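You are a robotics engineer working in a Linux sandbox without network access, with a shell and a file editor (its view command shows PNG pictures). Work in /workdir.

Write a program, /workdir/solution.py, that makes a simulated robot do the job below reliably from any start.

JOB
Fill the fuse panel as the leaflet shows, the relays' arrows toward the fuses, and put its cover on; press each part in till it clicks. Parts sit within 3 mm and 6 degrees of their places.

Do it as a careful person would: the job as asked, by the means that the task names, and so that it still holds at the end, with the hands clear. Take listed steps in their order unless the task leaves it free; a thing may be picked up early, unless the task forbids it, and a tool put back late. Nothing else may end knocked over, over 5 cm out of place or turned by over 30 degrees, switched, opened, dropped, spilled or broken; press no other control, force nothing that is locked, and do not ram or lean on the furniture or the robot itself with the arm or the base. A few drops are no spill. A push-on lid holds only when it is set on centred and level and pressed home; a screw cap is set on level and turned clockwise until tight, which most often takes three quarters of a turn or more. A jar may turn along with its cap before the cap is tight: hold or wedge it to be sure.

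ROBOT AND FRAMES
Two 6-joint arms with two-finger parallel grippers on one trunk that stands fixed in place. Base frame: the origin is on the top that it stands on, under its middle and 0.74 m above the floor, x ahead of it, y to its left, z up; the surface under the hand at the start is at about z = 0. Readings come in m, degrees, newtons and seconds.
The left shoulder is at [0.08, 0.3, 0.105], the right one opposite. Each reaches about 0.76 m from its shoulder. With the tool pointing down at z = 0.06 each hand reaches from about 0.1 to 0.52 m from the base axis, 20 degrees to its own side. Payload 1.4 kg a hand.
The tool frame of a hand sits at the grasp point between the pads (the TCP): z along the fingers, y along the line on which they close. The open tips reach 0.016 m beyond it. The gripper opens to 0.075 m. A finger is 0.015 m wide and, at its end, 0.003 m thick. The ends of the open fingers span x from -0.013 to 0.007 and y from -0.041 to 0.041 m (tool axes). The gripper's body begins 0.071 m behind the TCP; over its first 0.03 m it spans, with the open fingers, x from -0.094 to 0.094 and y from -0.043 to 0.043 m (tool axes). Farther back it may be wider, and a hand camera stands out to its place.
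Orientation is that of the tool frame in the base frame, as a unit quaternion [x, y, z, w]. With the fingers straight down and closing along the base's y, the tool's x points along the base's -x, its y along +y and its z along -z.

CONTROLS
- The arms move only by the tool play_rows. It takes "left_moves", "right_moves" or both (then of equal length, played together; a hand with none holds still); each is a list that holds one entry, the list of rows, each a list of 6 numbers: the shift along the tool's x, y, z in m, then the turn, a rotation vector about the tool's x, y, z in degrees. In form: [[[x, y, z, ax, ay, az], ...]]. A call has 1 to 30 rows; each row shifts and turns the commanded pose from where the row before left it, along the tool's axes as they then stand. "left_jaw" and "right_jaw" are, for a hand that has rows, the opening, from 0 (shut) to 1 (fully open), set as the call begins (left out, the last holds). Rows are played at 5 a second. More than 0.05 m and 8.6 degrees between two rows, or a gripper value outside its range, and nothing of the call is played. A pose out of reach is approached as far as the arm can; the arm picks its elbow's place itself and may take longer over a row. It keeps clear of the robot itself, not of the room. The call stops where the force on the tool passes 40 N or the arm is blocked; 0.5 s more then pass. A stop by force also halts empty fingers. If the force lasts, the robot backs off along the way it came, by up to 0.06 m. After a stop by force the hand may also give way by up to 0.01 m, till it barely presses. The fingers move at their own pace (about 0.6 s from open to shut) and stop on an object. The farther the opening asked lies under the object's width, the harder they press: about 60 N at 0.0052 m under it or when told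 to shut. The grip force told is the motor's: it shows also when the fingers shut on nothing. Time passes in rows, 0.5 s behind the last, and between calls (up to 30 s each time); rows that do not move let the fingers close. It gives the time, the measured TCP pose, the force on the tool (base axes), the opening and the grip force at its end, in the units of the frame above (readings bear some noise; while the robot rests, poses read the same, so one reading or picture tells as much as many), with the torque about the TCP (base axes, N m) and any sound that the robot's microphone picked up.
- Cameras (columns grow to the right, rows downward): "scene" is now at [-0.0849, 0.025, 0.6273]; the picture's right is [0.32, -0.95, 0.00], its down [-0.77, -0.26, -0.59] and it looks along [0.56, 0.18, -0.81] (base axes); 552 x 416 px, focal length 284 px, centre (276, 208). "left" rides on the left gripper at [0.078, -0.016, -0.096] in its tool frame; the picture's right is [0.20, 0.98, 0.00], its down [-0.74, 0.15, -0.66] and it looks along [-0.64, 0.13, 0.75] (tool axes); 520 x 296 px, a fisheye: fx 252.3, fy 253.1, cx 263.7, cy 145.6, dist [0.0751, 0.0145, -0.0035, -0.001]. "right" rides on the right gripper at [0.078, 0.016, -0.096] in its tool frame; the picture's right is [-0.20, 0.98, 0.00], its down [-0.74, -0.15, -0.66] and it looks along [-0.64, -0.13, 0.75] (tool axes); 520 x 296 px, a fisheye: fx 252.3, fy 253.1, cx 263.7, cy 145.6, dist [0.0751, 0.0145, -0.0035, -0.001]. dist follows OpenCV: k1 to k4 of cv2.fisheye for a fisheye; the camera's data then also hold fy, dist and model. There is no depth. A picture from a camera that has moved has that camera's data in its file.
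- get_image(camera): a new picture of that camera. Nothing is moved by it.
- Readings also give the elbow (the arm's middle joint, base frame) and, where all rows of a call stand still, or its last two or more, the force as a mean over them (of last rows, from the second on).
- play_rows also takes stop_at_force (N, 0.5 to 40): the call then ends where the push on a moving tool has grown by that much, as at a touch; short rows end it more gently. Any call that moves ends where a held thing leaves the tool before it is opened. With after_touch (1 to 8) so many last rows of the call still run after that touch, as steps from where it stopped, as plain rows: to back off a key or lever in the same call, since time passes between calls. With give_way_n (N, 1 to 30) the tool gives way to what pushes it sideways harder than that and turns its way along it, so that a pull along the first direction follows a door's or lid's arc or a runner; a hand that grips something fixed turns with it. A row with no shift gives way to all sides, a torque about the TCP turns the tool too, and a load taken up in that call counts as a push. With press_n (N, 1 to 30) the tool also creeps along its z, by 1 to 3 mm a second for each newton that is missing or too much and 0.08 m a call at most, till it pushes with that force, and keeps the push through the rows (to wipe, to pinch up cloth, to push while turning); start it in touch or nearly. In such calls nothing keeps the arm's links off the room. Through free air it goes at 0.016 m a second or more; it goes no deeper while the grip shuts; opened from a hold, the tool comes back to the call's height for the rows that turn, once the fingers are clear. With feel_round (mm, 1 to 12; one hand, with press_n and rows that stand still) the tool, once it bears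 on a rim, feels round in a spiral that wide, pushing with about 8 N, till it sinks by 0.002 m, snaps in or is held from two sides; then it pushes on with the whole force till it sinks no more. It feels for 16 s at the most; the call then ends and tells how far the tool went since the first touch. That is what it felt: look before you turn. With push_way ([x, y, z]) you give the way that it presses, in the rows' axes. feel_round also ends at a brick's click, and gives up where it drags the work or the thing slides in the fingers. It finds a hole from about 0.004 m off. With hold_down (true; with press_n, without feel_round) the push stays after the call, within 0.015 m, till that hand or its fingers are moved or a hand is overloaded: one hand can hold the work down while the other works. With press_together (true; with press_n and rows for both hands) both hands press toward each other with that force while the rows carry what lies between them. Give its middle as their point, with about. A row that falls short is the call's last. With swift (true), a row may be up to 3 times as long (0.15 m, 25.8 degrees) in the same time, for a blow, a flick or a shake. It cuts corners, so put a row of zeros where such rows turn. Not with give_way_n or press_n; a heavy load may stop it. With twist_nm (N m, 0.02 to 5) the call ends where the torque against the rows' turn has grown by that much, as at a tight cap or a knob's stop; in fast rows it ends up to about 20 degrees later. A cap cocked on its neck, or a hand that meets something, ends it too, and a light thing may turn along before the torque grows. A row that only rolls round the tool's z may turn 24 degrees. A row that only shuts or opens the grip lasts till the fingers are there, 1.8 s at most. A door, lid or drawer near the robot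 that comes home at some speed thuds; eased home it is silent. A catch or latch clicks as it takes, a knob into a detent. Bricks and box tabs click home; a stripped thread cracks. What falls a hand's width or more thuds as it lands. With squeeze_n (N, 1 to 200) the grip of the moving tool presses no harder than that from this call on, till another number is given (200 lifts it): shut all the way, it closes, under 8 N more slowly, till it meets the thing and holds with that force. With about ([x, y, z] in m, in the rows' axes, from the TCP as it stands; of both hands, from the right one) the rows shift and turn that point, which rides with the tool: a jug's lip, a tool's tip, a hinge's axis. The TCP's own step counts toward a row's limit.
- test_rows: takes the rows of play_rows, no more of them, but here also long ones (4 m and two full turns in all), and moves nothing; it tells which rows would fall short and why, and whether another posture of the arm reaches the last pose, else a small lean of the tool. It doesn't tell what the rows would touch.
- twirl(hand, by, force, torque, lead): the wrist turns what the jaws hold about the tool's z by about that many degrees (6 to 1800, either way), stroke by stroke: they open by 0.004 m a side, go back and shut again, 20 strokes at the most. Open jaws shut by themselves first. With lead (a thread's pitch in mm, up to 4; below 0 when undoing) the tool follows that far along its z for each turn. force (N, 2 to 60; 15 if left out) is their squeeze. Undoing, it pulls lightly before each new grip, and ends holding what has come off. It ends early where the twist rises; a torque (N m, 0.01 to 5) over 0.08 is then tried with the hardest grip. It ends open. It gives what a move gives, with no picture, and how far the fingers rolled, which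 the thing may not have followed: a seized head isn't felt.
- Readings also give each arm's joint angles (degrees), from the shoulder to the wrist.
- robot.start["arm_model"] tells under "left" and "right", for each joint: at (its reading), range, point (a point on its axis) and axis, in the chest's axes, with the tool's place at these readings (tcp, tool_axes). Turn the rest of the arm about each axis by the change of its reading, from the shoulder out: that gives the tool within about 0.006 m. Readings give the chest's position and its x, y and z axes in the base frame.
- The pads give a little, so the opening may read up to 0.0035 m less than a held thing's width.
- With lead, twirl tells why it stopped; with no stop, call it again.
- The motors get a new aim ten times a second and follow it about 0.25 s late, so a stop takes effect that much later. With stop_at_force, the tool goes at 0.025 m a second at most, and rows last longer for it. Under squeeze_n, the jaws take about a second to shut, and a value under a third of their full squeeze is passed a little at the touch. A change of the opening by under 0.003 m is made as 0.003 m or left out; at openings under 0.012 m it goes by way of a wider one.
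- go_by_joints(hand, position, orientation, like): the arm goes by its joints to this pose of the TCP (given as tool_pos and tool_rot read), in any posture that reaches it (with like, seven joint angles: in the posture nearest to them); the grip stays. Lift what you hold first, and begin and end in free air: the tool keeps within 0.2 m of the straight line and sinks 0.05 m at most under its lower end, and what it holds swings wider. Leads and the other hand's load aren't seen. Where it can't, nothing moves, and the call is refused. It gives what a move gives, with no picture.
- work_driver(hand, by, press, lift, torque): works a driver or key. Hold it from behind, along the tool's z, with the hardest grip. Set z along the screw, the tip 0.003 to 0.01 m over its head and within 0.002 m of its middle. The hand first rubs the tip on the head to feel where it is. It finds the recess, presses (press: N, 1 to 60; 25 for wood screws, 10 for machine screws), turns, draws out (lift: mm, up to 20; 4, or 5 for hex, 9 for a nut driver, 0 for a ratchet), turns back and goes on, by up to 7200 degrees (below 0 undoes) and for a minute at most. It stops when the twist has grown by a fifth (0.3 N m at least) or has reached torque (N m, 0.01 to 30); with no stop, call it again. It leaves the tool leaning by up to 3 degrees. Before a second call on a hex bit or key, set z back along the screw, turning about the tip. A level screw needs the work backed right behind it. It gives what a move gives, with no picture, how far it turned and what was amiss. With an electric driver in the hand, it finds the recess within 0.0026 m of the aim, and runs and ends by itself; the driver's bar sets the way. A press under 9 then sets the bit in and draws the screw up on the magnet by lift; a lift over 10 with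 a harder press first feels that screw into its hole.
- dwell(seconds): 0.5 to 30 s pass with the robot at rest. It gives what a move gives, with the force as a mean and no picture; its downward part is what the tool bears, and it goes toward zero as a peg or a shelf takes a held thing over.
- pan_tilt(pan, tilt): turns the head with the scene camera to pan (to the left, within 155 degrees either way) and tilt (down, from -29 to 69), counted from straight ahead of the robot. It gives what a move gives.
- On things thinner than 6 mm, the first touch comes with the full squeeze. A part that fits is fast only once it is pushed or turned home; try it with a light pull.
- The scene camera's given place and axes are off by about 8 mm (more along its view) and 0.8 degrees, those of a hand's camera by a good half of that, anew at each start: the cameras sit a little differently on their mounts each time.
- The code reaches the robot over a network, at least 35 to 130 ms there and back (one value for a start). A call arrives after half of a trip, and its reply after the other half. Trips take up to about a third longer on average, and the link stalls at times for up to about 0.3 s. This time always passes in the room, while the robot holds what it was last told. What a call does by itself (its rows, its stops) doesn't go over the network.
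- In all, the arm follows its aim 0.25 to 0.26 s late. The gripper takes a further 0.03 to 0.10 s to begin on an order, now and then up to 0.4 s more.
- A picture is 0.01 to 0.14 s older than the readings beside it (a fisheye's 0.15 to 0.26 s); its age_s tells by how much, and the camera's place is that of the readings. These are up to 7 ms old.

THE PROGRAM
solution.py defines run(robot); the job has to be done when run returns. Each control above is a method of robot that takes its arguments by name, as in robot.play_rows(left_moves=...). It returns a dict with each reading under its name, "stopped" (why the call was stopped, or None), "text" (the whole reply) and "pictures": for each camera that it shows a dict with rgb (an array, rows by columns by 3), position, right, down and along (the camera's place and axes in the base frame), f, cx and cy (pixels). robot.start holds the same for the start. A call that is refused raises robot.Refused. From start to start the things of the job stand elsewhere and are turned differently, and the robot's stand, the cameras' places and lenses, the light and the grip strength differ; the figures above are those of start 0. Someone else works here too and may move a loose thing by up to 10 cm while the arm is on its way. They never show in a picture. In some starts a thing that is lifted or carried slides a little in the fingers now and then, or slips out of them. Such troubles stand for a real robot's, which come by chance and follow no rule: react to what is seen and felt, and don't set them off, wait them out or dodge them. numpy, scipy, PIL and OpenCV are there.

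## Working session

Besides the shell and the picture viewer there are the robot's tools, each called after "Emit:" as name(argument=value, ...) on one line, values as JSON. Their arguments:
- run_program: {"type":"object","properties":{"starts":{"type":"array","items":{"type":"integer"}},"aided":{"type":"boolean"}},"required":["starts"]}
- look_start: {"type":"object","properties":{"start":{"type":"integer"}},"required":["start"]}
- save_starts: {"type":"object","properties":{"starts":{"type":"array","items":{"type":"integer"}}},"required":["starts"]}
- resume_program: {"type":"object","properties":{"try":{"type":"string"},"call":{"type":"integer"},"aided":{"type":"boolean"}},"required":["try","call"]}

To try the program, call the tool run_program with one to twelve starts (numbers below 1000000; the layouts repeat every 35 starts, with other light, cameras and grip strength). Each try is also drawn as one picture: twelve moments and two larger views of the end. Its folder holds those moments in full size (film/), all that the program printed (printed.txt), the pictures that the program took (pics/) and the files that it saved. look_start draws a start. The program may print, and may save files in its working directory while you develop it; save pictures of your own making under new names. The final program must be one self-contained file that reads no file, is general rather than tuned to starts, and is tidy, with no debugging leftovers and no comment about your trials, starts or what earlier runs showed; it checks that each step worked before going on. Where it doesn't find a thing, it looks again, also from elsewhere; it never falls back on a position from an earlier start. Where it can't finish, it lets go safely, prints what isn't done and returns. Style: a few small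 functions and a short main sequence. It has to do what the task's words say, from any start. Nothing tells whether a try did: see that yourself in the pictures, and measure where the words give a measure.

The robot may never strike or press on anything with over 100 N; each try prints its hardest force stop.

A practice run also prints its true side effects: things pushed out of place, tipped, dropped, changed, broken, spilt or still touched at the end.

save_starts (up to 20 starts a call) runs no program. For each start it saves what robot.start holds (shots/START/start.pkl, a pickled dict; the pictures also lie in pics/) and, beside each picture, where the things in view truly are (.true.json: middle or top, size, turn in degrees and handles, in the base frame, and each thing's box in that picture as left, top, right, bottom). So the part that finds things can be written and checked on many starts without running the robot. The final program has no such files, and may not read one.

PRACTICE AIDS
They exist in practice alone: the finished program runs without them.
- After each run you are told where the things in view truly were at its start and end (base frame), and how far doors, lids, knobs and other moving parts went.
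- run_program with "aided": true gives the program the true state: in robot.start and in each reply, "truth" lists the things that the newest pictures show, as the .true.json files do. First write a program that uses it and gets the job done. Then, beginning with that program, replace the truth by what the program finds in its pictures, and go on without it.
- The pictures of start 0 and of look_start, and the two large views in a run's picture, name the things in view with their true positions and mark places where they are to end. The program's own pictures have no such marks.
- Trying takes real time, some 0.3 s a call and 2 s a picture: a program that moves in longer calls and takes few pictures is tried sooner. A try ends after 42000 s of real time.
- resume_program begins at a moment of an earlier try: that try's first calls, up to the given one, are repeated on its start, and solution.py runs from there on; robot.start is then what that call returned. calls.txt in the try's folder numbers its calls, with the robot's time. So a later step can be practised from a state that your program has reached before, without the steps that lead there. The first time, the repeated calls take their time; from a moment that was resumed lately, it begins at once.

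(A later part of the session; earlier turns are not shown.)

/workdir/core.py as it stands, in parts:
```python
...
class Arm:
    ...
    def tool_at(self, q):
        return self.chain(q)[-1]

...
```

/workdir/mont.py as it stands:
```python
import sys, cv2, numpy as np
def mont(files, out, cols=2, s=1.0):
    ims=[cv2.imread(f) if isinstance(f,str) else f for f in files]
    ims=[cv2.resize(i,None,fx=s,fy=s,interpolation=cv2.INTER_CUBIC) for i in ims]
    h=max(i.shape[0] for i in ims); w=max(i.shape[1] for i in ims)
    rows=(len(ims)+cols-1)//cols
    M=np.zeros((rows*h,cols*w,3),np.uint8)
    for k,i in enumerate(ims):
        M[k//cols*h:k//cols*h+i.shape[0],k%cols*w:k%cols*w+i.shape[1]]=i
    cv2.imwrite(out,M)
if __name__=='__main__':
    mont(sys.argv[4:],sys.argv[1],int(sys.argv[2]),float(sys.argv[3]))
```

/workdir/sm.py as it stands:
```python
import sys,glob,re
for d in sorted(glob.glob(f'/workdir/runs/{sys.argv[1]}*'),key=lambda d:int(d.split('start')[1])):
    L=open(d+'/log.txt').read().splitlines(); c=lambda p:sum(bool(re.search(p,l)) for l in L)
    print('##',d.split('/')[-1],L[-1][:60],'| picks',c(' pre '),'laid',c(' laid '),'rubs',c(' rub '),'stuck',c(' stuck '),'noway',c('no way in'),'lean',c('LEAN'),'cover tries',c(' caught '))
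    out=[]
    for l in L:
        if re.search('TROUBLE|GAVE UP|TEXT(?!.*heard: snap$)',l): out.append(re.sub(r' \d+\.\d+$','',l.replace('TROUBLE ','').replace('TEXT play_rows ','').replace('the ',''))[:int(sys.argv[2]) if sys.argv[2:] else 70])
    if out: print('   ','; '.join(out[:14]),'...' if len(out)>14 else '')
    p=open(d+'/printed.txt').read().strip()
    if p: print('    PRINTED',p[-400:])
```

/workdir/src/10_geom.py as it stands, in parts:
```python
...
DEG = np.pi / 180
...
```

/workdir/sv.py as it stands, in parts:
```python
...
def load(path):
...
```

View /workdir/v/a.png

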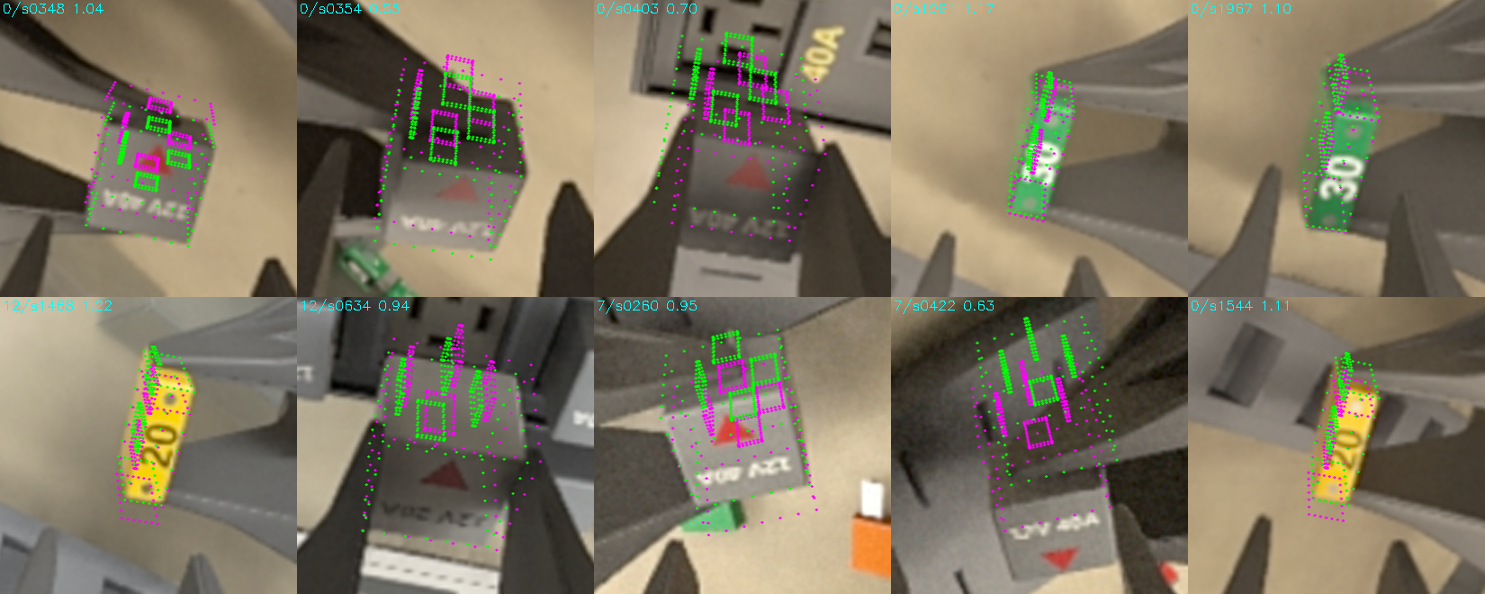

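Emit:
run_program(starts=[42,52,62,55,41,66,36,37])

```text
start 42: the program ran to its end; ended at 2902 s after 1764 calls; force stops 1, the hardest at 50 N; side effects: none; picture: runs/041_start42/film.png
truly, at the start (base frame, m): fifty amp fuse middle [0.476, 0.209, 0.005], turned 26.0 degrees; thirty amp fuse middle [0.378, 0.236, 0.005], turned -54.0 degrees; twenty amp fuse middle [0.076, -0.135, 0.005], turned -114.0 degrees; sixty amp fuse middle [0.413, -0.054, 0.005], turned 6.0 degrees; forty amp fuse middle [0.187, 0.102, 0.005], turned -26.0 degrees; thirty amp fuse middle [0.223, 0.176, 0.005], turned -12.0 degrees; twenty amp fuse middle [0.211, -0.126, 0.005], turned -94.0 degrees; sixty amp fuse middle [0.215, -0.034, 0.005], turned 85.0 degrees; fifty amp fuse middle [0.425, -0.112, 0.021], turned -27.0 degrees; twenty amp fuse middle [0.131, -0.047, 0.005], turned -62.0 degrees; forty amp fuse middle [0.463, -0.01, 0.005], turned -88.0 degrees; thirty amp fuse middle [0.317, 0.279, 0.005], turned 9.0 degrees; grey relay middle [0.152, -0.173, 0.014], turned 73.0 degrees; grey relay middle [0.218, -0.315, 0.014], turned -3.0 degrees; grey relay middle [0.18, -0.49, 0.014], turned -177.0 degrees; white relay middle [0.08, -0.616, 0.014], turned 73.0 degrees
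truly, at the end (base frame, m): fifty amp fuse middle [0.331, -0.125, 0.039], turned 90.0 degrees; thirty amp fuse middle [0.331, -0.155, 0.039], turned 90.0 degrees; twenty amp fuse middle [0.279, -0.125, 0.039], turned 90.0 degrees; sixty amp fuse middle [0.279, -0.155, 0.039], turned 90.0 degrees; forty amp fuse middle [0.331, -0.245, 0.039], turned 90.0 degrees; thirty amp fuse middle [0.331, -0.275, 0.039], turned 90.0 degrees; twenty amp fuse middle [0.279, -0.215, 0.039], turned 90.0 degrees; sixty amp fuse middle [0.331, -0.215, 0.039], turned 90.0 degrees; fifty amp fuse middle [0.279, -0.185, 0.038], turned 90.0 degrees; twenty amp fuse middle [0.331, -0.185, 0.039], turned 90.0 degrees; forty amp fuse middle [0.279, -0.245, 0.039], turned 90.0 degrees; thirty amp fuse middle [0.279, -0.275, 0.039], turned 90.0 degrees; grey relay middle [0.383, -0.2, 0.042], turned -90.0 degrees; white relay middle [0.383, -0.158, 0.042], turned -90.0 degrees; grey relay middle [0.383, -0.116, 0.042], turned -90.0 degrees; grey relay middle [0.383, -0.242, 0.042], turned -90.0 degrees

start 52: the program ran to its end; ended at 2716 s after 1712 calls; force stops 2, the hardest at 51 N; side effects: none; picture: runs/041_start52/film.png
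truly, at the start (base frame, m): fifty amp fuse middle [0.422, 0.518, 0.005], turned -138.0 degrees; thirty amp fuse middle [0.435, 0.433, 0.005], turned 31.0 degrees; twenty amp fuse middle [0.145, 0.45, 0.005], turned 69.0 degrees; sixty amp fuse middle [0.426, 0.303, 0.009], turned 0.0 degrees; forty amp fuse middle [0.209, 0.606, 0.005], turned 89.0 degrees; thirty amp fuse middle [0.489, 0.214, 0.005], turned -69.0 degrees; twenty amp fuse middle [0.16, 0.227, 0.005], turned -123.0 degrees; sixty amp fuse middle [0.499, 0.372, 0.005], turned -34.0 degrees; fifty amp fuse middle [0.474, 0.594, 0.005], turned 88.0 degrees; twenty amp fuse middle [0.201, 0.347, 0.005], turned 126.0 degrees; forty amp fuse middle [0.164, 0.485, 0.005], turned 73.0 degrees; thirty amp fuse middle [0.404, 0.632, 0.005], turned -174.0 degrees; grey relay middle [0.422, -0.243, 0.014], turned -154.0 degrees; white relay middle [0.308, -0.238, 0.014], turned 153.0 degrees; grey relay middle [0.13, -0.065, 0.014], turned -2.0 degrees; grey relay middle [0.242, -0.296, 0.014], turned -95.0 degrees
truly, at the end (base frame, m): fifty amp fuse middle [0.331, 0.275, 0.038], turned 90.0 degrees; thirty amp fuse middle [0.331, 0.245, 0.038], turned 90.0 degrees; twenty amp fuse middle [0.279, 0.275, 0.039], turned 90.0 degrees; sixty amp fuse middle [0.279, 0.245, 0.038], turned -90.0 degrees; forty amp fuse middle [0.279, 0.155, 0.039], turned 90.0 degrees; thirty amp fuse middle [0.331, 0.125, 0.039], turned -90.0 degrees; twenty amp fuse middle [0.331, 0.215, 0.038], turned 90.0 degrees; sixty amp fuse middle [0.331, 0.185, 0.039], turned 90.0 degrees; fifty amp fuse middle [0.279, 0.215, 0.038], turned 90.0 degrees; twenty amp fuse middle [0.279, 0.185, 0.039], turned 90.0 degrees; forty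 amp fuse middle [0.331, 0.155, 0.039], turned 90.0 degrees; thirty amp fuse middle [0.279, 0.125, 0.039], turned 90.0 degrees; grey relay middle [0.383, 0.158, 0.042], turned -90.0 degrees; white relay middle [0.383, 0.116, 0.042], turned -91.0 degrees; grey relay middle [0.383, 0.284, 0.042], turned -90.0 degrees; grey relay middle [0.383, 0.2, 0.042], turned -90.0 degrees

start 62: the program ran to its end; ended at 1588 s after 741 calls; force stops 0; side effects: none; picture: runs/041_start62/film.png
truly, at the start (base frame, m): fifty amp fuse middle [0.329, 0.287, 0.005], turned 102.0 degrees; thirty amp fuse middle [0.014, 0.145, 0.005], turned 161.0 degrees; twenty amp fuse middle [0.099, 0.035, 0.005], turned 92.0 degrees; sixty amp fuse middle [0.267, 0.176, 0.005], turned -9.0 degrees; forty amp fuse middle [0.142, 0.205, 0.005], turned 92.0 degrees; thirty amp fuse middle [0.35, 0.172, 0.005], turned 17.0 degrees; twenty amp fuse middle [0.109, -0.018, 0.005], turned -26.0 degrees; sixty amp fuse middle [0.335, -0.052, 0.005], turned 23.0 degrees; fifty amp fuse middle [0.192, 0.432, 0.005], turned 152.0 degrees; twenty amp fuse middle [0.074, 0.137, 0.005], turned 82.0 degrees; forty amp fuse middle [0.379, 0.429, 0.005], turned -43.0 degrees; thirty amp fuse middle [0.334, 0.232, 0.005], turned -106.0 degrees; grey relay middle [0.218, -0.35, 0.014], turned -115.0 degrees; white relay middle [0.105, -0.121, 0.014], turned 102.0 degrees; grey relay middle [0.025, -0.138, 0.014], turned -155.0 degrees; grey relay middle [-0.04, -0.266, 0.014], turned -47.0 degrees
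truly, at the end (base frame, m): fifty amp fuse middle [0.329, 0.287, 0.005], turned 102.0 degrees; thirty amp fuse middle [0.014, 0.145, 0.005], turned 161.0 degrees; twenty amp fuse middle [0.099, 0.035, 0.005], turned 92.0 degrees; sixty amp fuse middle [0.267, 0.176, 0.005], turned -9.0 degrees; forty amp fuse middle [0.142, 0.205, 0.005], turned 92.0 degrees; thirty amp fuse middle [0.35, 0.172, 0.005], turned 17.0 degrees; twenty amp fuse middle [0.109, -0.018, 0.005], turned -26.0 degrees; sixty amp fuse middle [0.335, -0.052, 0.005], turned 23.0 degrees; fifty amp fuse middle [0.192, 0.432, 0.005], turned 152.0 degrees; twenty amp fuse middle [0.074, 0.137, 0.005], turned 82.0 degrees; forty amp fuse middle [0.379, 0.429, 0.005], turned -43.0 degrees; thirty amp fuse middle [0.334, 0.232, 0.005], turned -106.0 degrees; grey relay middle [0.283, -0.042, 0.042], turned -90.0 degrees; white relay middle [0.283, 0.042, 0.041], turned -89.0 degrees; grey relay middle [0.045, -0.064, 0.014], turned -157.0 degrees; grey relay middle [-0.04, -0.266, 0.014], turned -47.0 degrees

start 55: the program ran to its end; ended at 2672 s after 1680 calls; force stops 7, the hardest at 60 N; side effects: none; picture: runs/041_start55/film.png
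truly, at the start (base frame, m): fifty amp fuse middle [0.488, 0.375, 0.005], turned -77.0 degrees; thirty amp fuse middle [0.303, 0.372, 0.025], turned -90.0 degrees; twenty amp fuse middle [0.36, 0.231, 0.005], turned -151.0 degrees; sixty amp fuse middle [0.195, 0.425, 0.005], turned -152.0 degrees; thirty amp fuse middle [0.453, 0.306, 0.005], turned -109.0 degrees; twenty amp fuse middle [0.127, 0.203, 0.005], turned -114.0 degrees; sixty amp fuse middle [0.421, 0.369, 0.005], turned 179.0 degrees; fifty amp fuse middle [0.426, 0.201, 0.015], turned -140.0 degrees; twenty amp fuse middle [0.139, 0.111, 0.005], turned -100.0 degrees; forty amp fuse middle [0.205, 0.235, 0.005], turned 71.0 degrees; thirty amp fuse middle [0.479, 0.237, 0.005], turned -140.0 degrees; grey relay middle [0.341, -0.361, 0.014], turned -40.0 degrees; white relay middle [0.487, 0.098, 0.014], turned 105.0 degrees; grey relay middle [0.054, -0.1, 0.014], turned 158.0 degrees; grey relay middle [0.08, 0.031, 0.014], turned -167.0 degrees; white relay middle [0.25, -0.383, 0.014], turned 43.0 degrees
truly, at the end (base frame, m): fifty amp fuse middle [0.331, 0.175, 0.038], turned 90.0 degrees; thirty amp fuse middle [0.304, 0.372, 0.03], turned -90.0 degrees; twenty amp fuse middle [0.279, 0.175, 0.039], turned 90.0 degrees; sixty amp fuse middle [0.279, 0.145, 0.039], turned 90.0 degrees; forty amp fuse middle [0.279, 0.055, 0.039], turned 90.0 degrees; thirty amp fuse middle [0.331, 0.145, 0.039], turned 90.0 degrees; twenty amp fuse middle [0.127, 0.203, 0.005], turned -114.0 degrees; sixty amp fuse middle [0.331, 0.085, 0.039], turned 90.0 degrees; fifty amp fuse middle [0.279, 0.115, 0.039], turned 90.0 degrees; twenty amp fuse middle [0.331, 0.115, 0.039], turned 90.0 degrees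; forty amp fuse middle [0.331, 0.055, 0.039], turned 90.0 degrees; thirty amp fuse middle [0.331, 0.025, 0.039], turned 90.0 degrees; grey relay middle [0.383, 0.1, 0.042], turned -90.0 degrees; white relay middle [0.383, 0.016, 0.042], turned -89.0 degrees; grey relay middle [0.383, 0.184, 0.041], turned -90.0 degrees; grey relay middle [0.383, 0.058, 0.042], turned -91.0 degrees

start 41: the program ran to its end; ended at 2819 s after 1765 calls; force stops 0; side effects: none; picture: runs/041_start41/film.png
truly, at the start (base frame, m): fifty amp fuse middle [0.177, -0.158, 0.005], turned 154.0 degrees; thirty amp fuse middle [0.403, -0.061, 0.005], turned -158.0 degrees; twenty amp fuse middle [0.288, -0.045, 0.005], turned -27.0 degrees; sixty amp fuse middle [0.467, -0.032, 0.005], turned -88.0 degrees; forty amp fuse middle [0.236, 0.253, 0.005], turned 27.0 degrees; thirty amp fuse middle [0.088, -0.098, 0.005], turned 173.0 degrees; twenty amp fuse middle [0.451, 0.03, 0.005], turned -135.0 degrees; sixty amp fuse middle [0.136, 0.177, 0.005], turned 139.0 degrees; fifty amp fuse middle [0.107, 0.033, 0.005], turned 77.0 degrees; twenty amp fuse middle [0.162, -0.095, 0.005], turned 88.0 degrees; forty amp fuse middle [0.468, 0.122, 0.005], turned 95.0 degrees; thirty amp fuse middle [0.452, 0.252, 0.005], turned 90.0 degrees; grey relay middle [0.095, -0.479, 0.014], turned 176.0 degrees; white relay middle [0.217, -0.285, 0.014], turned -120.0 degrees; grey relay middle [0.255, -0.506, 0.025], turned -119.0 degrees; grey relay middle [0.36, -0.653, 0.014], turned 48.0 degrees
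truly, at the end (base frame, m): fifty amp fuse middle [0.331, -0.125, 0.039], turned 90.0 degrees; thirty amp fuse middle [0.279, -0.275, 0.039], turned 90.0 degrees; twenty amp fuse middle [0.279, -0.125, 0.039], turned 90.0 degrees; sixty amp fuse middle [0.279, -0.155, 0.039], turned -90.0 degrees; forty amp fuse middle [0.331, -0.245, 0.039], turned 90.0 degrees; thirty amp fuse middle [0.331, -0.275, 0.039], turned 90.0 degrees; twenty amp fuse middle [0.279, -0.215, 0.038], turned 90.0 degrees; sixty amp fuse middle [0.331, -0.215, 0.039], turned 90.0 degrees; fifty amp fuse middle [0.279, -0.185, 0.039], turned 90.0 degrees; twenty amp fuse middle [0.331, -0.185, 0.038], turned 90.0 degrees; forty amp fuse middle [0.279, -0.245, 0.039], turned 90.0 degrees; thirty amp fuse middle [0.331, -0.155, 0.039], turned 90.0 degrees; grey relay middle [0.383, -0.116, 0.042], turned -90.0 degrees; white relay middle [0.383, -0.158, 0.042], turned -90.0 degrees; grey relay middle [0.383, -0.242, 0.041], turned -89.0 degrees; grey relay middle [0.383, -0.2, 0.042], turned -89.0 degrees

start 66: the program ran to its end; ended at 3054 s after 1921 calls; force stops 3, the hardest at 40 N; side effects: none; picture: runs/041_start66/film.png
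truly, at the start (base frame, m): fifty amp fuse middle [0.423, 0.076, 0.005], turned -117.0 degrees; thirty amp fuse middle [0.209, -0.018, 0.005], turned 147.0 degrees; twenty amp fuse middle [0.397, -0.021, 0.005], turned -48.0 degrees; sixty amp fuse middle [0.169, 0.054, 0.005], turned 176.0 degrees; forty amp fuse middle [0.463, 0.248, 0.005], turned 179.0 degrees; thirty amp fuse middle [0.143, 0.206, 0.005], turned 33.0 degrees; twenty amp fuse middle [0.198, -0.183, 0.005], turned -112.0 degrees; sixty amp fuse middle [0.268, -0.017, 0.005], turned -79.0 degrees; fifty amp fuse middle [0.438, 0.154, 0.005], turned -138.0 degrees; twenty amp fuse middle [0.222, 0.27, 0.005], turned -93.0 degrees; forty amp fuse middle [0.33, -0.007, 0.007], turned 90.0 degrees; thirty amp fuse middle [0.099, 0.02, 0.005], turned -168.0 degrees; grey relay middle [0.114, -0.155, 0.014], turned -26.0 degrees; white relay middle [0.467, -0.161, 0.014], turned -105.0 degrees; grey relay middle [0.083, -0.466, 0.014], turned 0.0 degrees; grey relay middle [0.337, -0.289, 0.018], turned -82.0 degrees
truly, at the end (base frame, m): fifty amp fuse middle [0.331, -0.075, 0.039], turned 90.0 degrees; thirty amp fuse middle [0.331, -0.105, 0.039], turned 90.0 degrees; twenty amp fuse middle [0.279, -0.165, 0.038], turned 90.0 degrees; sixty amp fuse middle [0.279, -0.105, 0.039], turned 90.0 degrees; forty amp fuse middle [0.463, 0.248, 0.005], turned 179.0 degrees; thirty amp fuse middle [0.331, -0.225, 0.038], turned 90.0 degrees; twenty amp fuse middle [0.331, -0.135, 0.039], turned 90.0 degrees; sixty amp fuse middle [0.331, -0.165, 0.039], turned 90.0 degrees; fifty amp fuse middle [0.279, -0.135, 0.039], turned 90.0 degrees; twenty amp fuse middle [0.279, -0.075, 0.039], turned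 90.0 degrees; forty amp fuse middle [0.279, -0.195, 0.039], turned -90.0 degrees; thirty amp fuse middle [0.279, -0.225, 0.039], turned 90.0 degrees; grey relay middle [0.383, -0.192, 0.042], turned -90.0 degrees; white relay middle [0.383, -0.234, 0.042], turned -90.0 degrees; grey relay middle [0.383, -0.066, 0.041], turned -90.0 degrees; grey relay middle [0.383, -0.15, 0.042], turned -90.0 degrees

start 36: the program ran to its end; ended at 2878 s after 1786 calls; force stops 1, the hardest at 52 N; side effects: none; picture: runs/041_start36/film.png
truly, at the start (base frame, m): fifty amp fuse middle [0.114, -0.097, 0.005], turned -37.0 degrees; thirty amp fuse middle [0.191, -0.093, 0.005], turned 178.0 degrees; twenty amp fuse middle [0.295, 0.251, 0.005], turned -179.0 degrees; sixty amp fuse middle [0.452, 0.049, 0.005], turned -137.0 degrees; forty amp fuse middle [0.123, 0.141, 0.005], turned -98.0 degrees; thirty amp fuse middle [0.444, -0.026, 0.005], turned -110.0 degrees; twenty amp fuse middle [0.482, -0.252, 0.005], turned -18.0 degrees; sixty amp fuse middle [0.454, 0.125, 0.005], turned -72.0 degrees; fifty amp fuse middle [0.464, -0.177, 0.005], turned 128.0 degrees; twenty amp fuse middle [0.167, -0.026, 0.005], turned -72.0 degrees; forty amp fuse middle [0.36, -0.039, 0.005], turned 83.0 degrees; thirty amp fuse middle [0.258, -0.06, 0.005], turned -40.0 degrees; grey relay middle [0.211, -0.153, 0.014], turned -99.0 degrees; white relay middle [0.122, -0.564, 0.014], turned 11.0 degrees; grey relay middle [0.215, -0.304, 0.014], turned -66.0 degrees; grey relay middle [0.277, -0.728, 0.014], turned -2.0 degrees
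truly, at the end (base frame, m): fifty amp fuse middle [0.331, -0.125, 0.038], turned 90.0 degrees; thirty amp fuse middle [0.331, -0.275, 0.038], turned 90.0 degrees; twenty amp fuse middle [0.279, -0.215, 0.038], turned 90.0 degrees; sixty amp fuse middle [0.331, -0.215, 0.039], turned 90.0 degrees; forty amp fuse middle [0.331, -0.245, 0.039], turned 90.0 degrees; thirty amp fuse middle [0.279, -0.275, 0.039], turned 90.0 degrees; twenty amp fuse middle [0.279, -0.125, 0.039], turned -90.0 degrees; sixty amp fuse middle [0.279, -0.155, 0.039], turned 90.0 degrees; fifty amp fuse middle [0.303, -0.174, 0.045], turned -131.0 degrees; twenty amp fuse middle [0.331, -0.185, 0.039], turned 90.0 degrees; forty amp fuse middle [0.279, -0.245, 0.039], turned 90.0 degrees; thirty amp fuse middle [0.331, -0.155, 0.039], turned 90.0 degrees; grey relay middle [0.383, -0.116, 0.042], turned -90.0 degrees; white relay middle [0.383, -0.158, 0.041], turned -90.0 degrees; grey relay middle [0.383, -0.242, 0.042], turned -90.0 degrees; grey relay middle [0.383, -0.2, 0.042], turned -89.0 degrees

start 37: the program ran to its end; ended at 2814 s after 1669 calls; force stops 0; side effects: none; picture: runs/041_start37/film.png
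truly, at the start (base frame, m): fifty amp fuse middle [0.138, -0.041, 0.005], turned 37.0 degrees; thirty amp fuse middle [0.486, 0.147, 0.005], turned 102.0 degrees; twenty amp fuse middle [0.155, -0.257, 0.005], turned 45.0 degrees; sixty amp fuse middle [0.341, 0.263, 0.005], turned -152.0 degrees; forty amp fuse middle [0.452, -0.025, 0.005], turned -86.0 degrees; thirty amp fuse middle [0.129, 0.038, 0.005], turned 80.0 degrees; twenty amp fuse middle [0.221, 0.056, 0.005], turned 169.0 degrees; sixty amp fuse middle [0.136, -0.121, 0.005], turned 121.0 degrees; fifty amp fuse middle [0.149, 0.109, 0.005], turned -27.0 degrees; twenty amp fuse middle [0.4, -0.064, 0.005], turned -112.0 degrees; forty amp fuse middle [0.452, -0.183, 0.005], turned -159.0 degrees; thirty amp fuse middle [0.213, -0.018, 0.005], turned -33.0 degrees; grey relay middle [0.469, -0.271, 0.014], turned -33.0 degrees; white relay middle [0.052, -0.443, 0.014], turned 39.0 degrees; grey relay middle [0.194, -0.364, 0.014], turned 117.0 degrees; grey relay middle [0.368, -0.338, 0.014], turned 47.0 degrees
truly, at the end (base frame, m): fifty amp fuse middle [0.279, -0.185, 0.039], turned 90.0 degrees; thirty amp fuse middle [0.279, -0.275, 0.039], turned 90.0 degrees; twenty amp fuse middle [0.155, -0.257, 0.005], turned 45.0 degrees; sixty amp fuse middle [0.279, -0.155, 0.039], turned 90.0 degrees; forty amp fuse middle [0.331, -0.245, 0.039], turned 90.0 degrees; thirty amp fuse middle [0.331, -0.275, 0.039], turned 90.0 degrees; twenty amp fuse middle [0.331, -0.185, 0.038], turned 90.0 degrees; sixty amp fuse middle [0.331, -0.215, 0.039], turned 90.0 degrees; fifty amp fuse middle [0.331, -0.125, 0.038], turned 90.0 degrees; twenty amp fuse middle [0.279, -0.215, 0.039], turned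 90.0 degrees; forty amp fuse middle [0.279, -0.245, 0.039], turned 90.0 degrees; thirty amp fuse middle [0.331, -0.155, 0.038], turned 90.0 degrees; grey relay middle [0.383, -0.242, 0.042], turned -90.0 degrees; white relay middle [0.383, -0.158, 0.042], turned -90.0 degrees; grey relay middle [0.383, -0.2, 0.041], turned -90.0 degrees; grey relay middle [0.383, -0.116, 0.042], turned -90.0 degrees
```

```bash
cd /workdir; python3 sm.py 041 60; awk 'NR%12==1' /tmp/mon.txt | tr '\n' ';'
```

```text
## 041_start36 [1786] END 18 2878.2 cpu 357 MB 233 | picks 29 laid 9 rubs 25 stuck 2 noway 0 lean 1 cover tries 1
    [446]  left hand out of reach, approached as far as arm can:; [446] left arm fell short; [801]  left hand out of reach, approached as far as arm can:; [801] left arm fell short; [1649]  heard: pop 
## 041_start37 [1669] END 16 2813.9 cpu 400 MB 234 | picks 23 laid 7 rubs 16 stuck 0 noway 0 lean 1 cover tries 0
    [625] a part is not where it was; [1031] right hand missed blue part; [1389] no hand can get at yellow part; [1529] no hand can get at yellow part; [1541] no hand can get at yellow part; [1554] no hand can get at yellow part; [1566] no hand can get at yellow part; [1578] no hand can get at yellow part; [1591] no hand can get at yellow part; [1604] no hand can get at yellow part; [1616] no hand can get at yellow part; [1629] no hand can get at yellow part; [1642] no hand can get at yellow part; [1654] no hand can get at yellow part ...
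## 041_start41 [1765] END 18 2819.4 cpu 391 MB 233 | picks 27 laid 8 rubs 17 stuck 0 noway 0 lean 0 cover tries 1
    [446] row 25 (left hand): held thing left tool; [446] left arm was stopped: stopped in row 25 (left hand): h; [668] a part is not where it was; [700] a part is not where it was; [712] a part is not where it was; [745] a part is not where it was; [1623] right hand missed yellow part 
## 041_start42 [1764] END 18 2901.9 cpu 342 MB 225 | picks 28 laid 10 rubs 17 stuck 0 noway 0 lean 2 cover tries 1
    [708] right hand missed yellow part; [1023] right hand missed green part; [1138] right hand missed red part; [1319] right hand missed orange part 
## 041_start52 [1712] END 18 2716.3 cpu 304 MB 236 | picks 28 laid 9 rubs 17 stuck 0 noway 0 lean 3 cover tries 2
    [640] blue part is not where it was; [1327] a part is not where it was 
## 041_start55 [1680] END 15 2672.4 cpu 408 MB 231 | picks 30 laid 7 rubs 15 stuck 0 noway 0 lean 5 cover tries 0
    [274] grey part is not where it was; [601] left hand missed grey part; [836] row 6 (left hand): force on tool passed its limit at 5; [836] left arm was stopped: stopped in row 6 (left hand): fo; [839] row 6 (left hand): held thing left tool; [839] left arm was stopped: stopped in row 6 (left hand): he; [943] a part is not where it was; [1431] a part is not where it was; [1537]  left hand out of reach, approached as far as arm can; [1537] left arm fell short; [1558]  left hand out of reach, approached as far as arm can; [1558] left arm fell short; [1579]  left hand out of reach, approached as far as arm can; [1579] left arm fell short ...
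## 041_start62 [741] END 3 1588.1 cpu 560 MB 236 | picks 15 laid 0 rubs 3 stuck 0 noway 0 lean 1 cover tries 0
    [213] a part is not where it was; [226] a part is not where it was; [247]  right hand out of reach, approached as far as arm can; [247] right arm fell short; [396] white part is not where it was; [419] right hand met something on its way to white part; [529]  right hand out of reach, approached as far as arm can; [529] right arm fell short; [554]  right hand out of reach, approached as far as arm can; [554] right arm fell short; [579] right hand met something on its way to grey part; [603] grey part is not where it was; [624] grey part is not where it was; [640] no hand can get at grey part ...
## 041_start66 [1921] END 18 3054.4 cpu 420 MB 233 | picks 27 laid 8 rubs 17 stuck 0 noway 0 lean 2 cover tries 1
    [271] row 24 (left hand): force on tool passed its limit at ; [271] left arm was stopped: stopped in row 24 (left hand): f; [357]  left hand out of reach, approached as far as arm can:; [357] left arm fell short; [393]  left hand out of reach, approached as far as arm can:; [446] row 15 (left hand): force on tool passed its limit at ; [446] left arm was stopped: stopped in row 15 (left hand): f; [707]  left hand out of reach, approached as far as arm can:; [708]  left hand out of reach, approached as far as arm can:; [709]  left hand out of reach, approached as far as arm can:; [1081] right hand missed green part; [1126] right hand missed green part; [1671] a part is not where it was; [1696] a part is not where it was ...
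01:23 428 0 0.02;01:29 1829 24 7.93;01:35 1816 24 1.90;01:41 1812 24 2.37;01:47 1810 24 1.65;01:53 1819 24 2.03;01:59 1629 21 0.91;02:05 1628 21 0.77;02:11 1633 21 0.69;02:17 1328 15 1.13;
```

```bash
cd /workdir && L() { grep -v -e labels -e ' kept ' -e LEAN runs/041_start$1/log.txt | awk -F'[][]' -v a=$2 -v b=$3 '$2>=a && $2<=b' | cut -c1-${4:-150}; }; declare -f L > L.sh; L 36 1570 1660; echo; L 66 0 2000 | grep -n -e orange -e 'found' | head -30
```

```text
[1570] inspected red [471.1 -181.1 4.5] [-1.0 0.0 0.0] 1.12 2560.1
[1575] pre red right 1 tilt 0 open 45.2 q 1.13 cost 0.23
[1578] down [0.3 0.1 0.3]
[1580] no offer [1.0 0.0 -0.0]
[1586] laid [195.9 27.5 9.6]
[1596] inspected red [191.7 22.9 4.5] [-1.0 0.0 0.0] 1.18 2608.2
[1601] pre red left 1 tilt 0 open 45.2 q 1.15 cost 0.23
[1606] down [-0.7 0.5 -1.7]
[1612] load [0.7 -0.3 -0.7 -0.0 -0.2 0.3] 1.21
[1617] offered [-0.9 -7.1 1.8 0.1 1.8 0.8] 1.07 lean 0 [271.3 65.0 123.2]
[1630] insert right 13 axis 0
[1635] load [-0.3 -0.7 -0.6 -0.2 -0.1 0.0] 0.99
[1638] gauge [-8.3 1.4 -15.5] shift -3.74
[1644] rub 0.0 [-0.6 0.7 -8.6]
[1648] TEXT play_rows  heard: snap
[1648] pressed True 27 F 0.8 2686.8
[1649] TEXT play_rows  heard: pop
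[1651] home [-6.5 -0.8 -33.7]
[1653] === seated 16 cpu 345
[1657] inspected yellow [477.1 -251.0 4.5] [-1.0 0.0 0.0] 1.1 2696.4

2:[197] found cover red red orange orange yellow yellow yellow green green green blue blue grey grey grey white grey
154:[957] inspected orange [341.5 -10.7 4.5] [-1.0 0.0 0.0] 1.28 1617.0
155:[965] pre orange left 2 tilt 0 open 50.3 q 1.17 cost 1.23
159:[985] inspected orange [179.0 141.8 4.5] [-1.0 0.0 0.0] 1.19 1662.5
160:[990] pre orange left 1 tilt 0 open 45.2 q 1.2 cost 0.23
292:[1769] inspected orange [330.1 -191.6 53.8] [-0.0 0.0 -1.0] 1.29 2834.1
293:[1774] pre orange right 1 tilt 0 open 45.2 q 1.29 cost 0.12
298:[1793] inspected orange [186.6 -90.9 4.5] [-1.0 0.0 0.0] 1.14 2870.3
299:[1802] pre orange left 1 tilt 0 open 45.2 q 1.28 cost 0.23
```

```bash
cd /workdir && . ./L.sh; L 66 955 1030; echo ...; L 66 1660 1860; grep -n "force on the tool" runs/041_start*/log.txt | grep TEXT | cut -c6-170 | sed 's/(the readings are from after the stop)//; s/the force on the tool passed its limit//'
```

```text
[957] inspected orange [341.5 -10.7 4.5] [-1.0 0.0 0.0] 1.28 1617.0
[965] pre orange left 2 tilt 0 open 50.3 q 1.17 cost 1.23
[971] down [-1.8 1.6 -2.8]
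[973] no offer [1.0 -0.0 -0.0]
[979] laid [179.1 141.7 6.2]
[985] inspected orange [179.0 141.8 4.5] [-1.0 0.0 0.0] 1.19 1662.5
[990] pre orange left 1 tilt 0 open 45.2 q 1.2 cost 0.23
[996] down [-2.5 1.3 -1.6]
[1002] load [-1.0 0.0 -0.5 -0.1 0.0 -0.0] 1.16
[1007] offered [1.8 -3.4 -3.6 0.1 0.6 -0.3] 1.11 lean 0 [296.9 103.3 72.5]
[1020] insert right 9 axis 0
[1025] load [-1.1 -0.2 -0.0 -0.2 0.1 0.1] 1.15
[1028] gauge [10.8 3.4 -19.9] shift 1.38
...
[1671] inspected None 2702.3
[1671] TROUBLE a part is not where it was 2702.3
[1696] inspected None 2731.9
[1696] TROUBLE a part is not where it was 2731.9
[1769] inspected orange [330.1 -191.6 53.8] [-0.0 0.0 -1.0] 1.29 2834.1
[1774] pre orange right 1 tilt 0 open 45.2 q 1.29 cost 0.12
[1780] down [1.1 0.9 -2.4]
[1782] TEXT play_rows  heard: pop
[1782] no offer [-0.0 0.0 1.0]
[1787] laid [186.9 -89.8 27.7]
[1793] inspected orange [186.6 -90.9 4.5] [-1.0 0.0 0.0] 1.14 2870.3
[1802] pre orange left 1 tilt 0 open 45.2 q 1.28 cost 0.23
[1804] down [-1.0 0.5 -0.2]
[1810] load [0.0 -0.0 -0.1 0.2 0.6 -0.0] 1.16
[1815] offered [-1.3 -4.0 -2.6 0.0 0.1 -0.1] 1.19 lean 0 [262.6 65.0 86.7]
[1827] insert right 15 axis 0
[1832] load [0.1 -0.1 -0.2 0.0 -0.0 -0.0] 1.02
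[1835] gauge [11.8 2.4 -16.2] shift -2.86
[1845] rub 0.0 [-0.2 1.0 -8.1]
[1847] TEXT play_rows  heard: snap
[1847] pressed True 18 F 21.5 2962.8
[1850] home [-0.2 0.4 0.1]
[1852] === seated 17 cpu 414
[1852] === cover
041_start36/log.txt:343:[1436] TEXT play_rows row 6 (right hand):  at 52 N  heard: snap
041_start42/log.txt:193:[909] TEXT play_rows row 3 (right hand):  at 50 N  heard: snap
041_start52/log.txt:123:[623] TEXT play_rows row 8 (right hand):  at 51 N  heard: snap
041_start52/log.txt:290:[1241] TEXT play_rows row 1 (left hand):  at 42 N  heard: snap
041_start55/log.txt:178:[836] TEXT play_rows row 6 (left hand):  at 53 N 
041_start55/log.txt:376:[1608] TEXT play_rows row 5 (left hand):  at 44 N 
041_start55/log.txt:379:[1614] TEXT play_rows row 5 (left hand):  at 60 N 
041_start55/log.txt:382:[1620] TEXT play_rows row 4 (left hand):  at 55 N 
041_start55/log.txt:384:[1623] TEXT play_rows row 5 (left hand):  at 46 N 
041_start55/log.txt:386:[1626] TEXT play_rows row 6 (left hand):  at 44 N 
041_start55/log.txt:388:[1629] TEXT play_rows row 6 (left hand):  at 43 N 
041_start66/log.txt:19:[271] TEXT play_rows row 24 (left hand):  at 40 N 
041_start66/log.txt:64:[446] TEXT play_rows row 15 (left hand):  at 40 N 
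041_start66/log.txt:324:[1416] TEXT play_rows row 6 (right hand):  at 40 N  heard: snap
```

```bash
cd /workdir && grep -n "^\[16[45]" runs/041_start36/log.txt | cut -c1-200; sed -n 1643,1653p runs/041_start36/calls.txt; python3 - <<'E'
from sv import *
D=pickle.load(open('runs/041_start36/data.pk','rb'))
room=load('runs/041_start36/k.state'); R=room.arms[1]
idx=[i for i,d in enumerate(D) if d[0]=='right' and d[3][2]>19]
i=idx[-3]
for j in idx[-6:]: print(j,end=' ')
print()
for k in range(idx[-6]-1,idx[-1]+4):
    n,read,aim,F,Tq=D[k]
    if n=='right' and any(-3<k-j<5 for j in idx[-6:-1]): print(k,n,read/DEG,(aim-read)/DEG,np.array(F),R.tool_at(read)[:3,3]*1000)
E
```

```text
402:[1641] labels [ 5  6 11 12 13 14 15 16] rms 0.08 [-1.0 0.4 -0.1 -0.1 0.2 -0.2]
403:[1644] labels [ 5 11 12 13 14 15 16] rms 0.08 [-0.8 0.8 -0.0 -0.1 0.2 -0.2]
404:[1644] rub 0.0 [-0.6 0.7 -8.6]
405:[1648] TEXT play_rows  heard: snap
406:[1648] pressed True 27 F 0.8 2686.8
407:[1649] TEXT play_rows  heard: pop
408:[1651] labels [ 5  6 11 12 13 14 15 16] rms 0.08 [-1.5 0.4 -0.2 -0.2 0.2 -0.2]
409:[1651] home [-6.5 -0.8 -33.7]
410:[1653] kept k16 t 2691.8
411:[1653] === seated 16 cpu 345
412:[1657] inspected yellow [477.1 -251.0 4.5] [-1.0 0.0 0.0] 1.1 2696.4
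1643 2677.5 s play_rows
1644 2677.5 s get_image
1645 2679.8 s play_rows
1646 2681.9 s play_rows
1647 2684.1 s play_rows
1648 2686.8 s play_rows
1649 2687.9 s play_rows
1650 2688.7 s go_by_joints
1651 2688.7 s get_image
1652 2690.2 s play_rows
1653 2691.8 s play_rows
616 693 694 731 803 804 
615 right [ 16.2  13.7  13.  -26.2  -2.1 -13.1] [-0.3  4.9  4.2 -7.1 -2.4  0.6] [-0.8  0.2 26.8] [ 330.5 -219.6   65.6]
616 right [ 16.2  15.6  12.5 -26.   -2.  -13. ] [-0.3  5.9  3.7 -6.9 -1.3  0.5] [-1.3  0.6 27.2] [ 330.8 -219.2   58.6]
617 right [ 16.1  14.5  12.5 -25.7  -1.9 -13.2] [-0.2 -1.1  0.8  0.5 -0.8 -0.6] [2.3 1.8 1. ] [ 330.2 -219.5   63.6]
618 right [ 16.2  14.6  12.5 -25.9  -1.8 -13.2] [-0.1 -0.  -0.   0.2 -0.1 -0. ] [0.3 0.6 1.2] [ 330.7 -218.7   63.2]
619 right [ 15.9  13.3   6.4 -18.3  -2.1 -13.3] [-0.1 -1.  -1.1  0.8 -0.4 -0.6] [ 0.6  1.4 -3.3] [ 330.1 -221.    97. ]
620 right [  29.8   35.7  -16.   -24.7   -2.1 -105.4] [ 0.4  1.  -0.9 -0.5 -0.6 -1.2] [-5.7 -5.2 -1.8] [438.4 -43.6  53.9]
691 right [ 19.1   1.4  21.4 -22.2  -1.5 -16.3] [-0.4 -0.9 -0.8 -0.4  0.5  0.5] [ 0.5  1.5 -1.6] [ 274.5 -219.1   89.9]
692 right [ 19.3   2.   23.7 -25.1  -2.  -16.3] [-0.5 -0.   1.4 -1.4 -1.1  0.7] [3.5 1.8 5.2] [ 275.1 -219.5   77. ]
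693 right [ 19.3   2.4  24.5 -26.2  -1.8 -16.3] [-0.4  3.3  3.2 -3.9 -0.1  0.7] [ 0.2  1.4 20.5] [ 275.1 -219.1   72. ]
694 right [ 19.3   2.5  24.8 -26.2  -1.9 -16.2] [-0.4  4.   3.8 -5.2 -2.   0.7] [-1.2  3.3 25.4] [ 274.  -220.    70.6]
695 right [ 19.5   2.8  25.1 -26.6  -1.8 -16.5] [ 0.3  1.  -0.8  0.4 -0.8 -0.5] [-3.9 -2.3  1.6] [ 273.3 -218.5   68.2]
696 right [ 19.4   2.9  25.  -26.5  -1.5 -16.3] [ 0.1 -0.1  0.1 -0.1 -0.3 -0.1] [-0.5 -0.9  0.6] [ 273.5 -218.3   68.4]
697 right [ 19.6   1.2  18.8 -18.5  -1.8 -16.7] [ 0.2 -0.8 -1.3  0.8 -0.4 -0.2] [ 0.3 -1.3 -2.4] [ 271.6 -218.9  102.7]
698 right [-74.5  -8.1  -5.2 -23.8  -3.1   2.2] [-0.2 -0.8 -1.2 -0.7  0.5  0.7] [ 2.   0.5 -2.3] [ 133.8 -610.8  264.1]
729 right [ 29.9   8.   17.6 -24.1  -1.1 -27. ] [-0.4  0.   1.5 -0.  -1.4  0.6] [2.7 3.4 5. ] [ 274.5 -159.4   75.7]
730 right [ 29.8   8.1  18.7 -25.5  -0.8 -27.3] [-0.2  3.7  2.9 -3.6 -0.8 -0.6] [ 0.1  0.6 18.7] [ 274.5 -158.6   70.3]
731 right [ 30.2   9.2  18.9 -25.7  -0.9 -27.2] [ 0.3  3.7  3.6 -4.5 -3.  -0.6] [ 0.4 -1.1 21.2] [ 273.1 -157.6   65.1]
732 right [ 29.7   8.9  18.8 -25.6  -0.8 -27.2] [-0.2 -1.4  1.  -0.9 -0.8 -0.6] [1.1 2.3 0.7] [ 274.1 -159.    66.4]
733 right [ 29.8   9.   18.8 -25.5  -0.6 -27.1] [-0.  -0.  -0.  -0.1 -0.2 -0.1] [0.3 0.4 0.9] [ 273.3 -158.7   66.4]
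734 right [ 29.7   7.9  12.3 -17.7  -0.8 -27.2] [-0.4 -1.4 -0.7  0.8 -0.4 -0.6] [ 0.1  1.  -2.7] [ 273.9 -159.4  100.1]
735 right [ 42.1  37.1 -19.4 -23.8  -1.    9.2] [ 0.4  0.6 -0.6 -0.7  0.5  1.3] [-4.3 -4.9 -2. ] [372.4 -32.2  55.6]
801 right [ 24.8   5.5  19.  -22.5  -1.8 -21.9] [-0.4  0.9  0.7 -0.6 -0.5 -0.5] [-0.1  0.1  1.8] [ 276.  -189.8   82.1]
802 right [ 24.7   6.   21.3 -25.3  -1.1 -21.7] [-0.3 -0.1  1.4 -0.4 -0.3  0.6] [3.5 3.1 5.9] [ 275.3 -188.9   70. ]
803 right [ 25.1   6.4  22.  -26.4  -1.5 -22. ] [ 0.3  3.   3.4 -4.5 -2.  -0.6] [ 3.4  0.5 20.9] [ 275.3 -187.8   65.1]
804 right [ 25.1   6.4  22.2 -26.4  -1.4 -22.1] [ 0.3  4.   4.1 -5.8 -2.7 -0.5] [ 1.4 -0.2 24.8] [ 274.6 -187.8   64.5]
805 right [ 25.    6.8  22.6 -26.8  -1.5 -22. ] [ 0.4  4.4  4.4 -6.6 -3.1  0.7] [-0.6  0.3 17.3] [ 273.6 -188.8   61. ]
806 right [ 25.    6.6  22.7 -27.4  -1.5 -22. ] [ 0.5  3.2  4.9 -7.  -3.5  0.8] [2.8 1.1 0.8] [ 275.8 -188.2   61. ]
807 right [ 24.7   2.7  18.7 -22.6  -0.1 -21.9] [ 0.7  2.6  5.  -5.5 -2.1  0.7] [-0.7 -0.3 -1.5] [ 276.5 -184.7   94.6]
```

```bash
cd /workdir && . ./L.sh; L 66 240 275 260; L 66 340 450 260| grep -e TEXT -e offered -e inspected -e pre; L 66 690 712 330; echo; L 55 1420 1680 200 | grep -v -e 'load ' | head -50
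```

```text
[241] offered [-0.5 4.3 2.1 -0.5 0.4 -0.1] 1.29 lean 29 [194.8 78.0 71.3]
[241] print -0.26 white
[254] insert left 1 axis 1
[259] load [-0.3 -0.0 -0.1 0.0 -0.9 -0.3] 0.8
[262] gauge [14.5 0.0 -17.3] shift -1.19
[271] TEXT play_rows row 24 (left hand): the force on the tool passed its limit at 40 N (the readings are from after the stop)
[271] TROUBLE the left arm was stopped: stopped in row 24 (left hand): the force on the tool passed its limit at 40 N (the readings are from after the stop); the commanded pose is now the measured one 450.1
[346] inspected white [109.5 -149.8 13.8] [0.0 1.0 0.0] 0.86 564.8
[355] pre white left 0 tilt 15 open 43.7 q 0.91 cost 0.3
[357] TEXT play_rows  left hand out of reach, approached as far as the arm can: row 8 (row 8: the arm would meet the robot's body; short by 0.004 m and 1.0 degrees)
[375] inspected grey [333.1 -290.8 15.9] [-1.0 0.2 0.0] 0.79 626.7
[380] pre grey right 1 tilt 19 open 43.7 q 0.61 cost 0.6
[393] TEXT play_rows  left hand out of reach, approached as far as the arm can: row 25 (row 25: the arm would meet the other arm; short by 0.014 m and 5.0 degrees)
[406] offered [-1.3 -0.0 -1.5 -0.1 2.5 0.6] 0.96 lean 19 [223.8 14.2 81.8]
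[419] offered [0.1 -1.0 -3.9 -1.8 0.1 1.1] 1.05 lean 19 [303.0 -16.4 107.1]
[446] TEXT play_rows row 15 (left hand): the force on the tool passed its limit at 40 N (the readings are from after the stop)
[690] inspected grey [110.6 -151.6 15.1] [-0.0 -1.0 0.0] 0.95 1169.3
[699] pre grey left 0 tilt 15 open 43.7 q 1.16 cost 0.44
[705] down [-0.6 1.2 2.9]
[707] TEXT play_rows  left hand out of reach, approached as far as the arm can: row 5 (row 5: the arm would meet the other arm; short by 0.004 m and 1.0 degrees)
[708] TEXT play_rows  left hand out of reach, approached as far as the arm can: row 1 (row 1: the arm would meet the other arm; short by 0.006 m and 1.0 degrees)
[709] TEXT play_rows  left hand out of reach, approached as far as the arm can: row 1 (row 1: the arm would meet the other arm; short by 0.006 m and 1.0 degrees)

[1425] refused
[1431] inspected None 2271.5
[1431] TROUBLE a part is not where it was 2271.5
[1447] inspected yellow [181.0 -40.2 7.0] [-1.0 0.0 -0.2] 1.06 2300.2
[1452] pre yellow right 1 tilt 13 open 45.2 q 1.18 cost 0.42
[1458] down [0.8 -1.5 2.5]
[1470] offered [2.6 4.0 -0.5 -0.1 -0.2 0.8] 1.18 lean 0 [263.5 -60.0 78.2]
[1482] insert left 11 axis 0
[1490] gauge [-11.1 3.1 -16.4] shift -2.65
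[1497] rub 0.0 [0.1 1.3 -8.3]
[1498] TEXT play_rows  heard: snap
[1498] pressed True 12 F 16.2 2386.8
[1501] home [0.1 1.0 -0.1]
[1503] === seated 15 cpu 343
[1530] inspected yellow [131.5 207.9 4.5] [-1.0 0.0 0.0] 1.17 2432.8
[1536] pre yellow left 1 tilt 0 open 36.2 q 1.19 cost 1.03
[1537] TEXT play_rows  left hand out of reach, approached as far as the arm can: row 2 (row 2: the arm would meet the robot's body; short by 0.008 m and 1.0 degrees)
[1537] TROUBLE the left arm fell short 2448.3
[1551] inspected yellow [131.7 206.2 6.5] [-1.0 0.0 0.0] 1.17 2465.2
[1557] pre yellow left 1 tilt 0 open 36.2 q 1.18 cost 1.03
[1558] TEXT play_rows  left hand out of reach, approached as far as the arm can: row 2 (row 2: the arm would meet the robot's body; short by 0.009 m and 0.0 degrees)
[1558] TROUBLE the left arm fell short 2483.1
[1572] inspected yellow [132.4 205.7 6.2] [-1.0 0.0 0.0] 1.27 2502.7
[1578] pre yellow left 1 tilt 0 open 36.2 q 1.19 cost 1.03
[1579] TEXT play_rows  left hand out of reach, approached as far as the arm can: row 2 (row 2: the arm would meet the robot's body; short by 0.005 m and 0.0 degrees)
[1579] TROUBLE the left arm fell short 2521.1
[1593] inspected green [303.6 373.0 34.4] [-0.0 -0.0 -1.0] 1.11 2536.0
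[1598] pre green left 1 tilt 2 open 45.2 q 1.12 cost 0.06
[1603] down [-0.5 -0.4 -5.0]
[1605] no offer [0.0 0.0 1.0]
[1608] TEXT play_rows row 5 (left hand): the force on the tool passed its limit at 44 N (the readings are from after the stop)
[1608] TROUBLE the left arm was stopped: stopped in row 5 (left hand): the force on the tool passed its limit at 44 N (the readings are from after the stop); the commanded pose is now the measured one
[1614] TEXT play_rows row 5 (left hand): the force on the tool passed its limit at 60 N (the readings are from after the stop)
[1614] TROUBLE the left arm was stopped: stopped in row 5 (left hand): the force on the tool passed its limit at 60 N (the readings are from after the stop); the commanded pose is now the measured one
[1620] TEXT play_rows row 4 (left hand): the force on the tool passed its limit at 55 N (the readings are from after the stop)
[1620] TROUBLE the left arm was stopped: stopped in row 4 (left hand): the force on the tool passed its limit at 55 N (the readings are from after the stop); the commanded pose is now the measured one
[1623] TEXT play_rows row 5 (left hand): the force on the tool passed its limit at 46 N (the readings are from after the stop)
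[1623] TROUBLE the left arm was stopped: stopped in row 5 (left hand): the force on the tool passed its limit at 46 N (the readings are from after the stop); the commanded pose is now the measured one
[1626] TEXT play_rows row 6 (left hand): the force on the tool passed its limit at 44 N (the readings are from after the stop)
[1626] TROUBLE the left arm was stopped: stopped in row 6 (left hand): the force on the tool passed its limit at 44 N (the readings are from after the stop); the commanded pose is now the measured one
[1629] TEXT play_rows row 6 (left hand): the force on the tool passed its limit at 43 N (the readings are from after the stop)
[1629] TROUBLE the left arm was stopped: stopped in row 6 (left hand): the force on the tool passed its limit at 43 N (the readings are from after the stop); the commanded pose is now the measured one
[1644] inspected yellow [131.6 207.0 4.7] [-1.0 0.0 0.0] 1.2 2624.4
[1649] pre yellow left 1 tilt 15 open 36.2 q 0.96 cost 1.62
[1655] TEXT play_rows  left hand out of reach, approached as far as the arm can: row 1 (row 1: the arm would meet the robot's body; short by 0.009 m and 2.0 degrees)
[1655] TROUBLE the left arm fell short 2638.4
[1669] inspected yellow [131.3 207.0 4.3] [-1.0 0.0 0.0] 1.26 2655.0
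[1674] pre yellow left 1 tilt 0 open 36.2 q 1.2 cost 1.03
[1675] TEXT play_rows  left hand out of reach, approached as far as the arm can: row 1 (row 1: the arm would meet the robot's body; short by 0.006 m and 1.0 degrees)
[1675] TROUBLE the left arm fell short 2663.5
```

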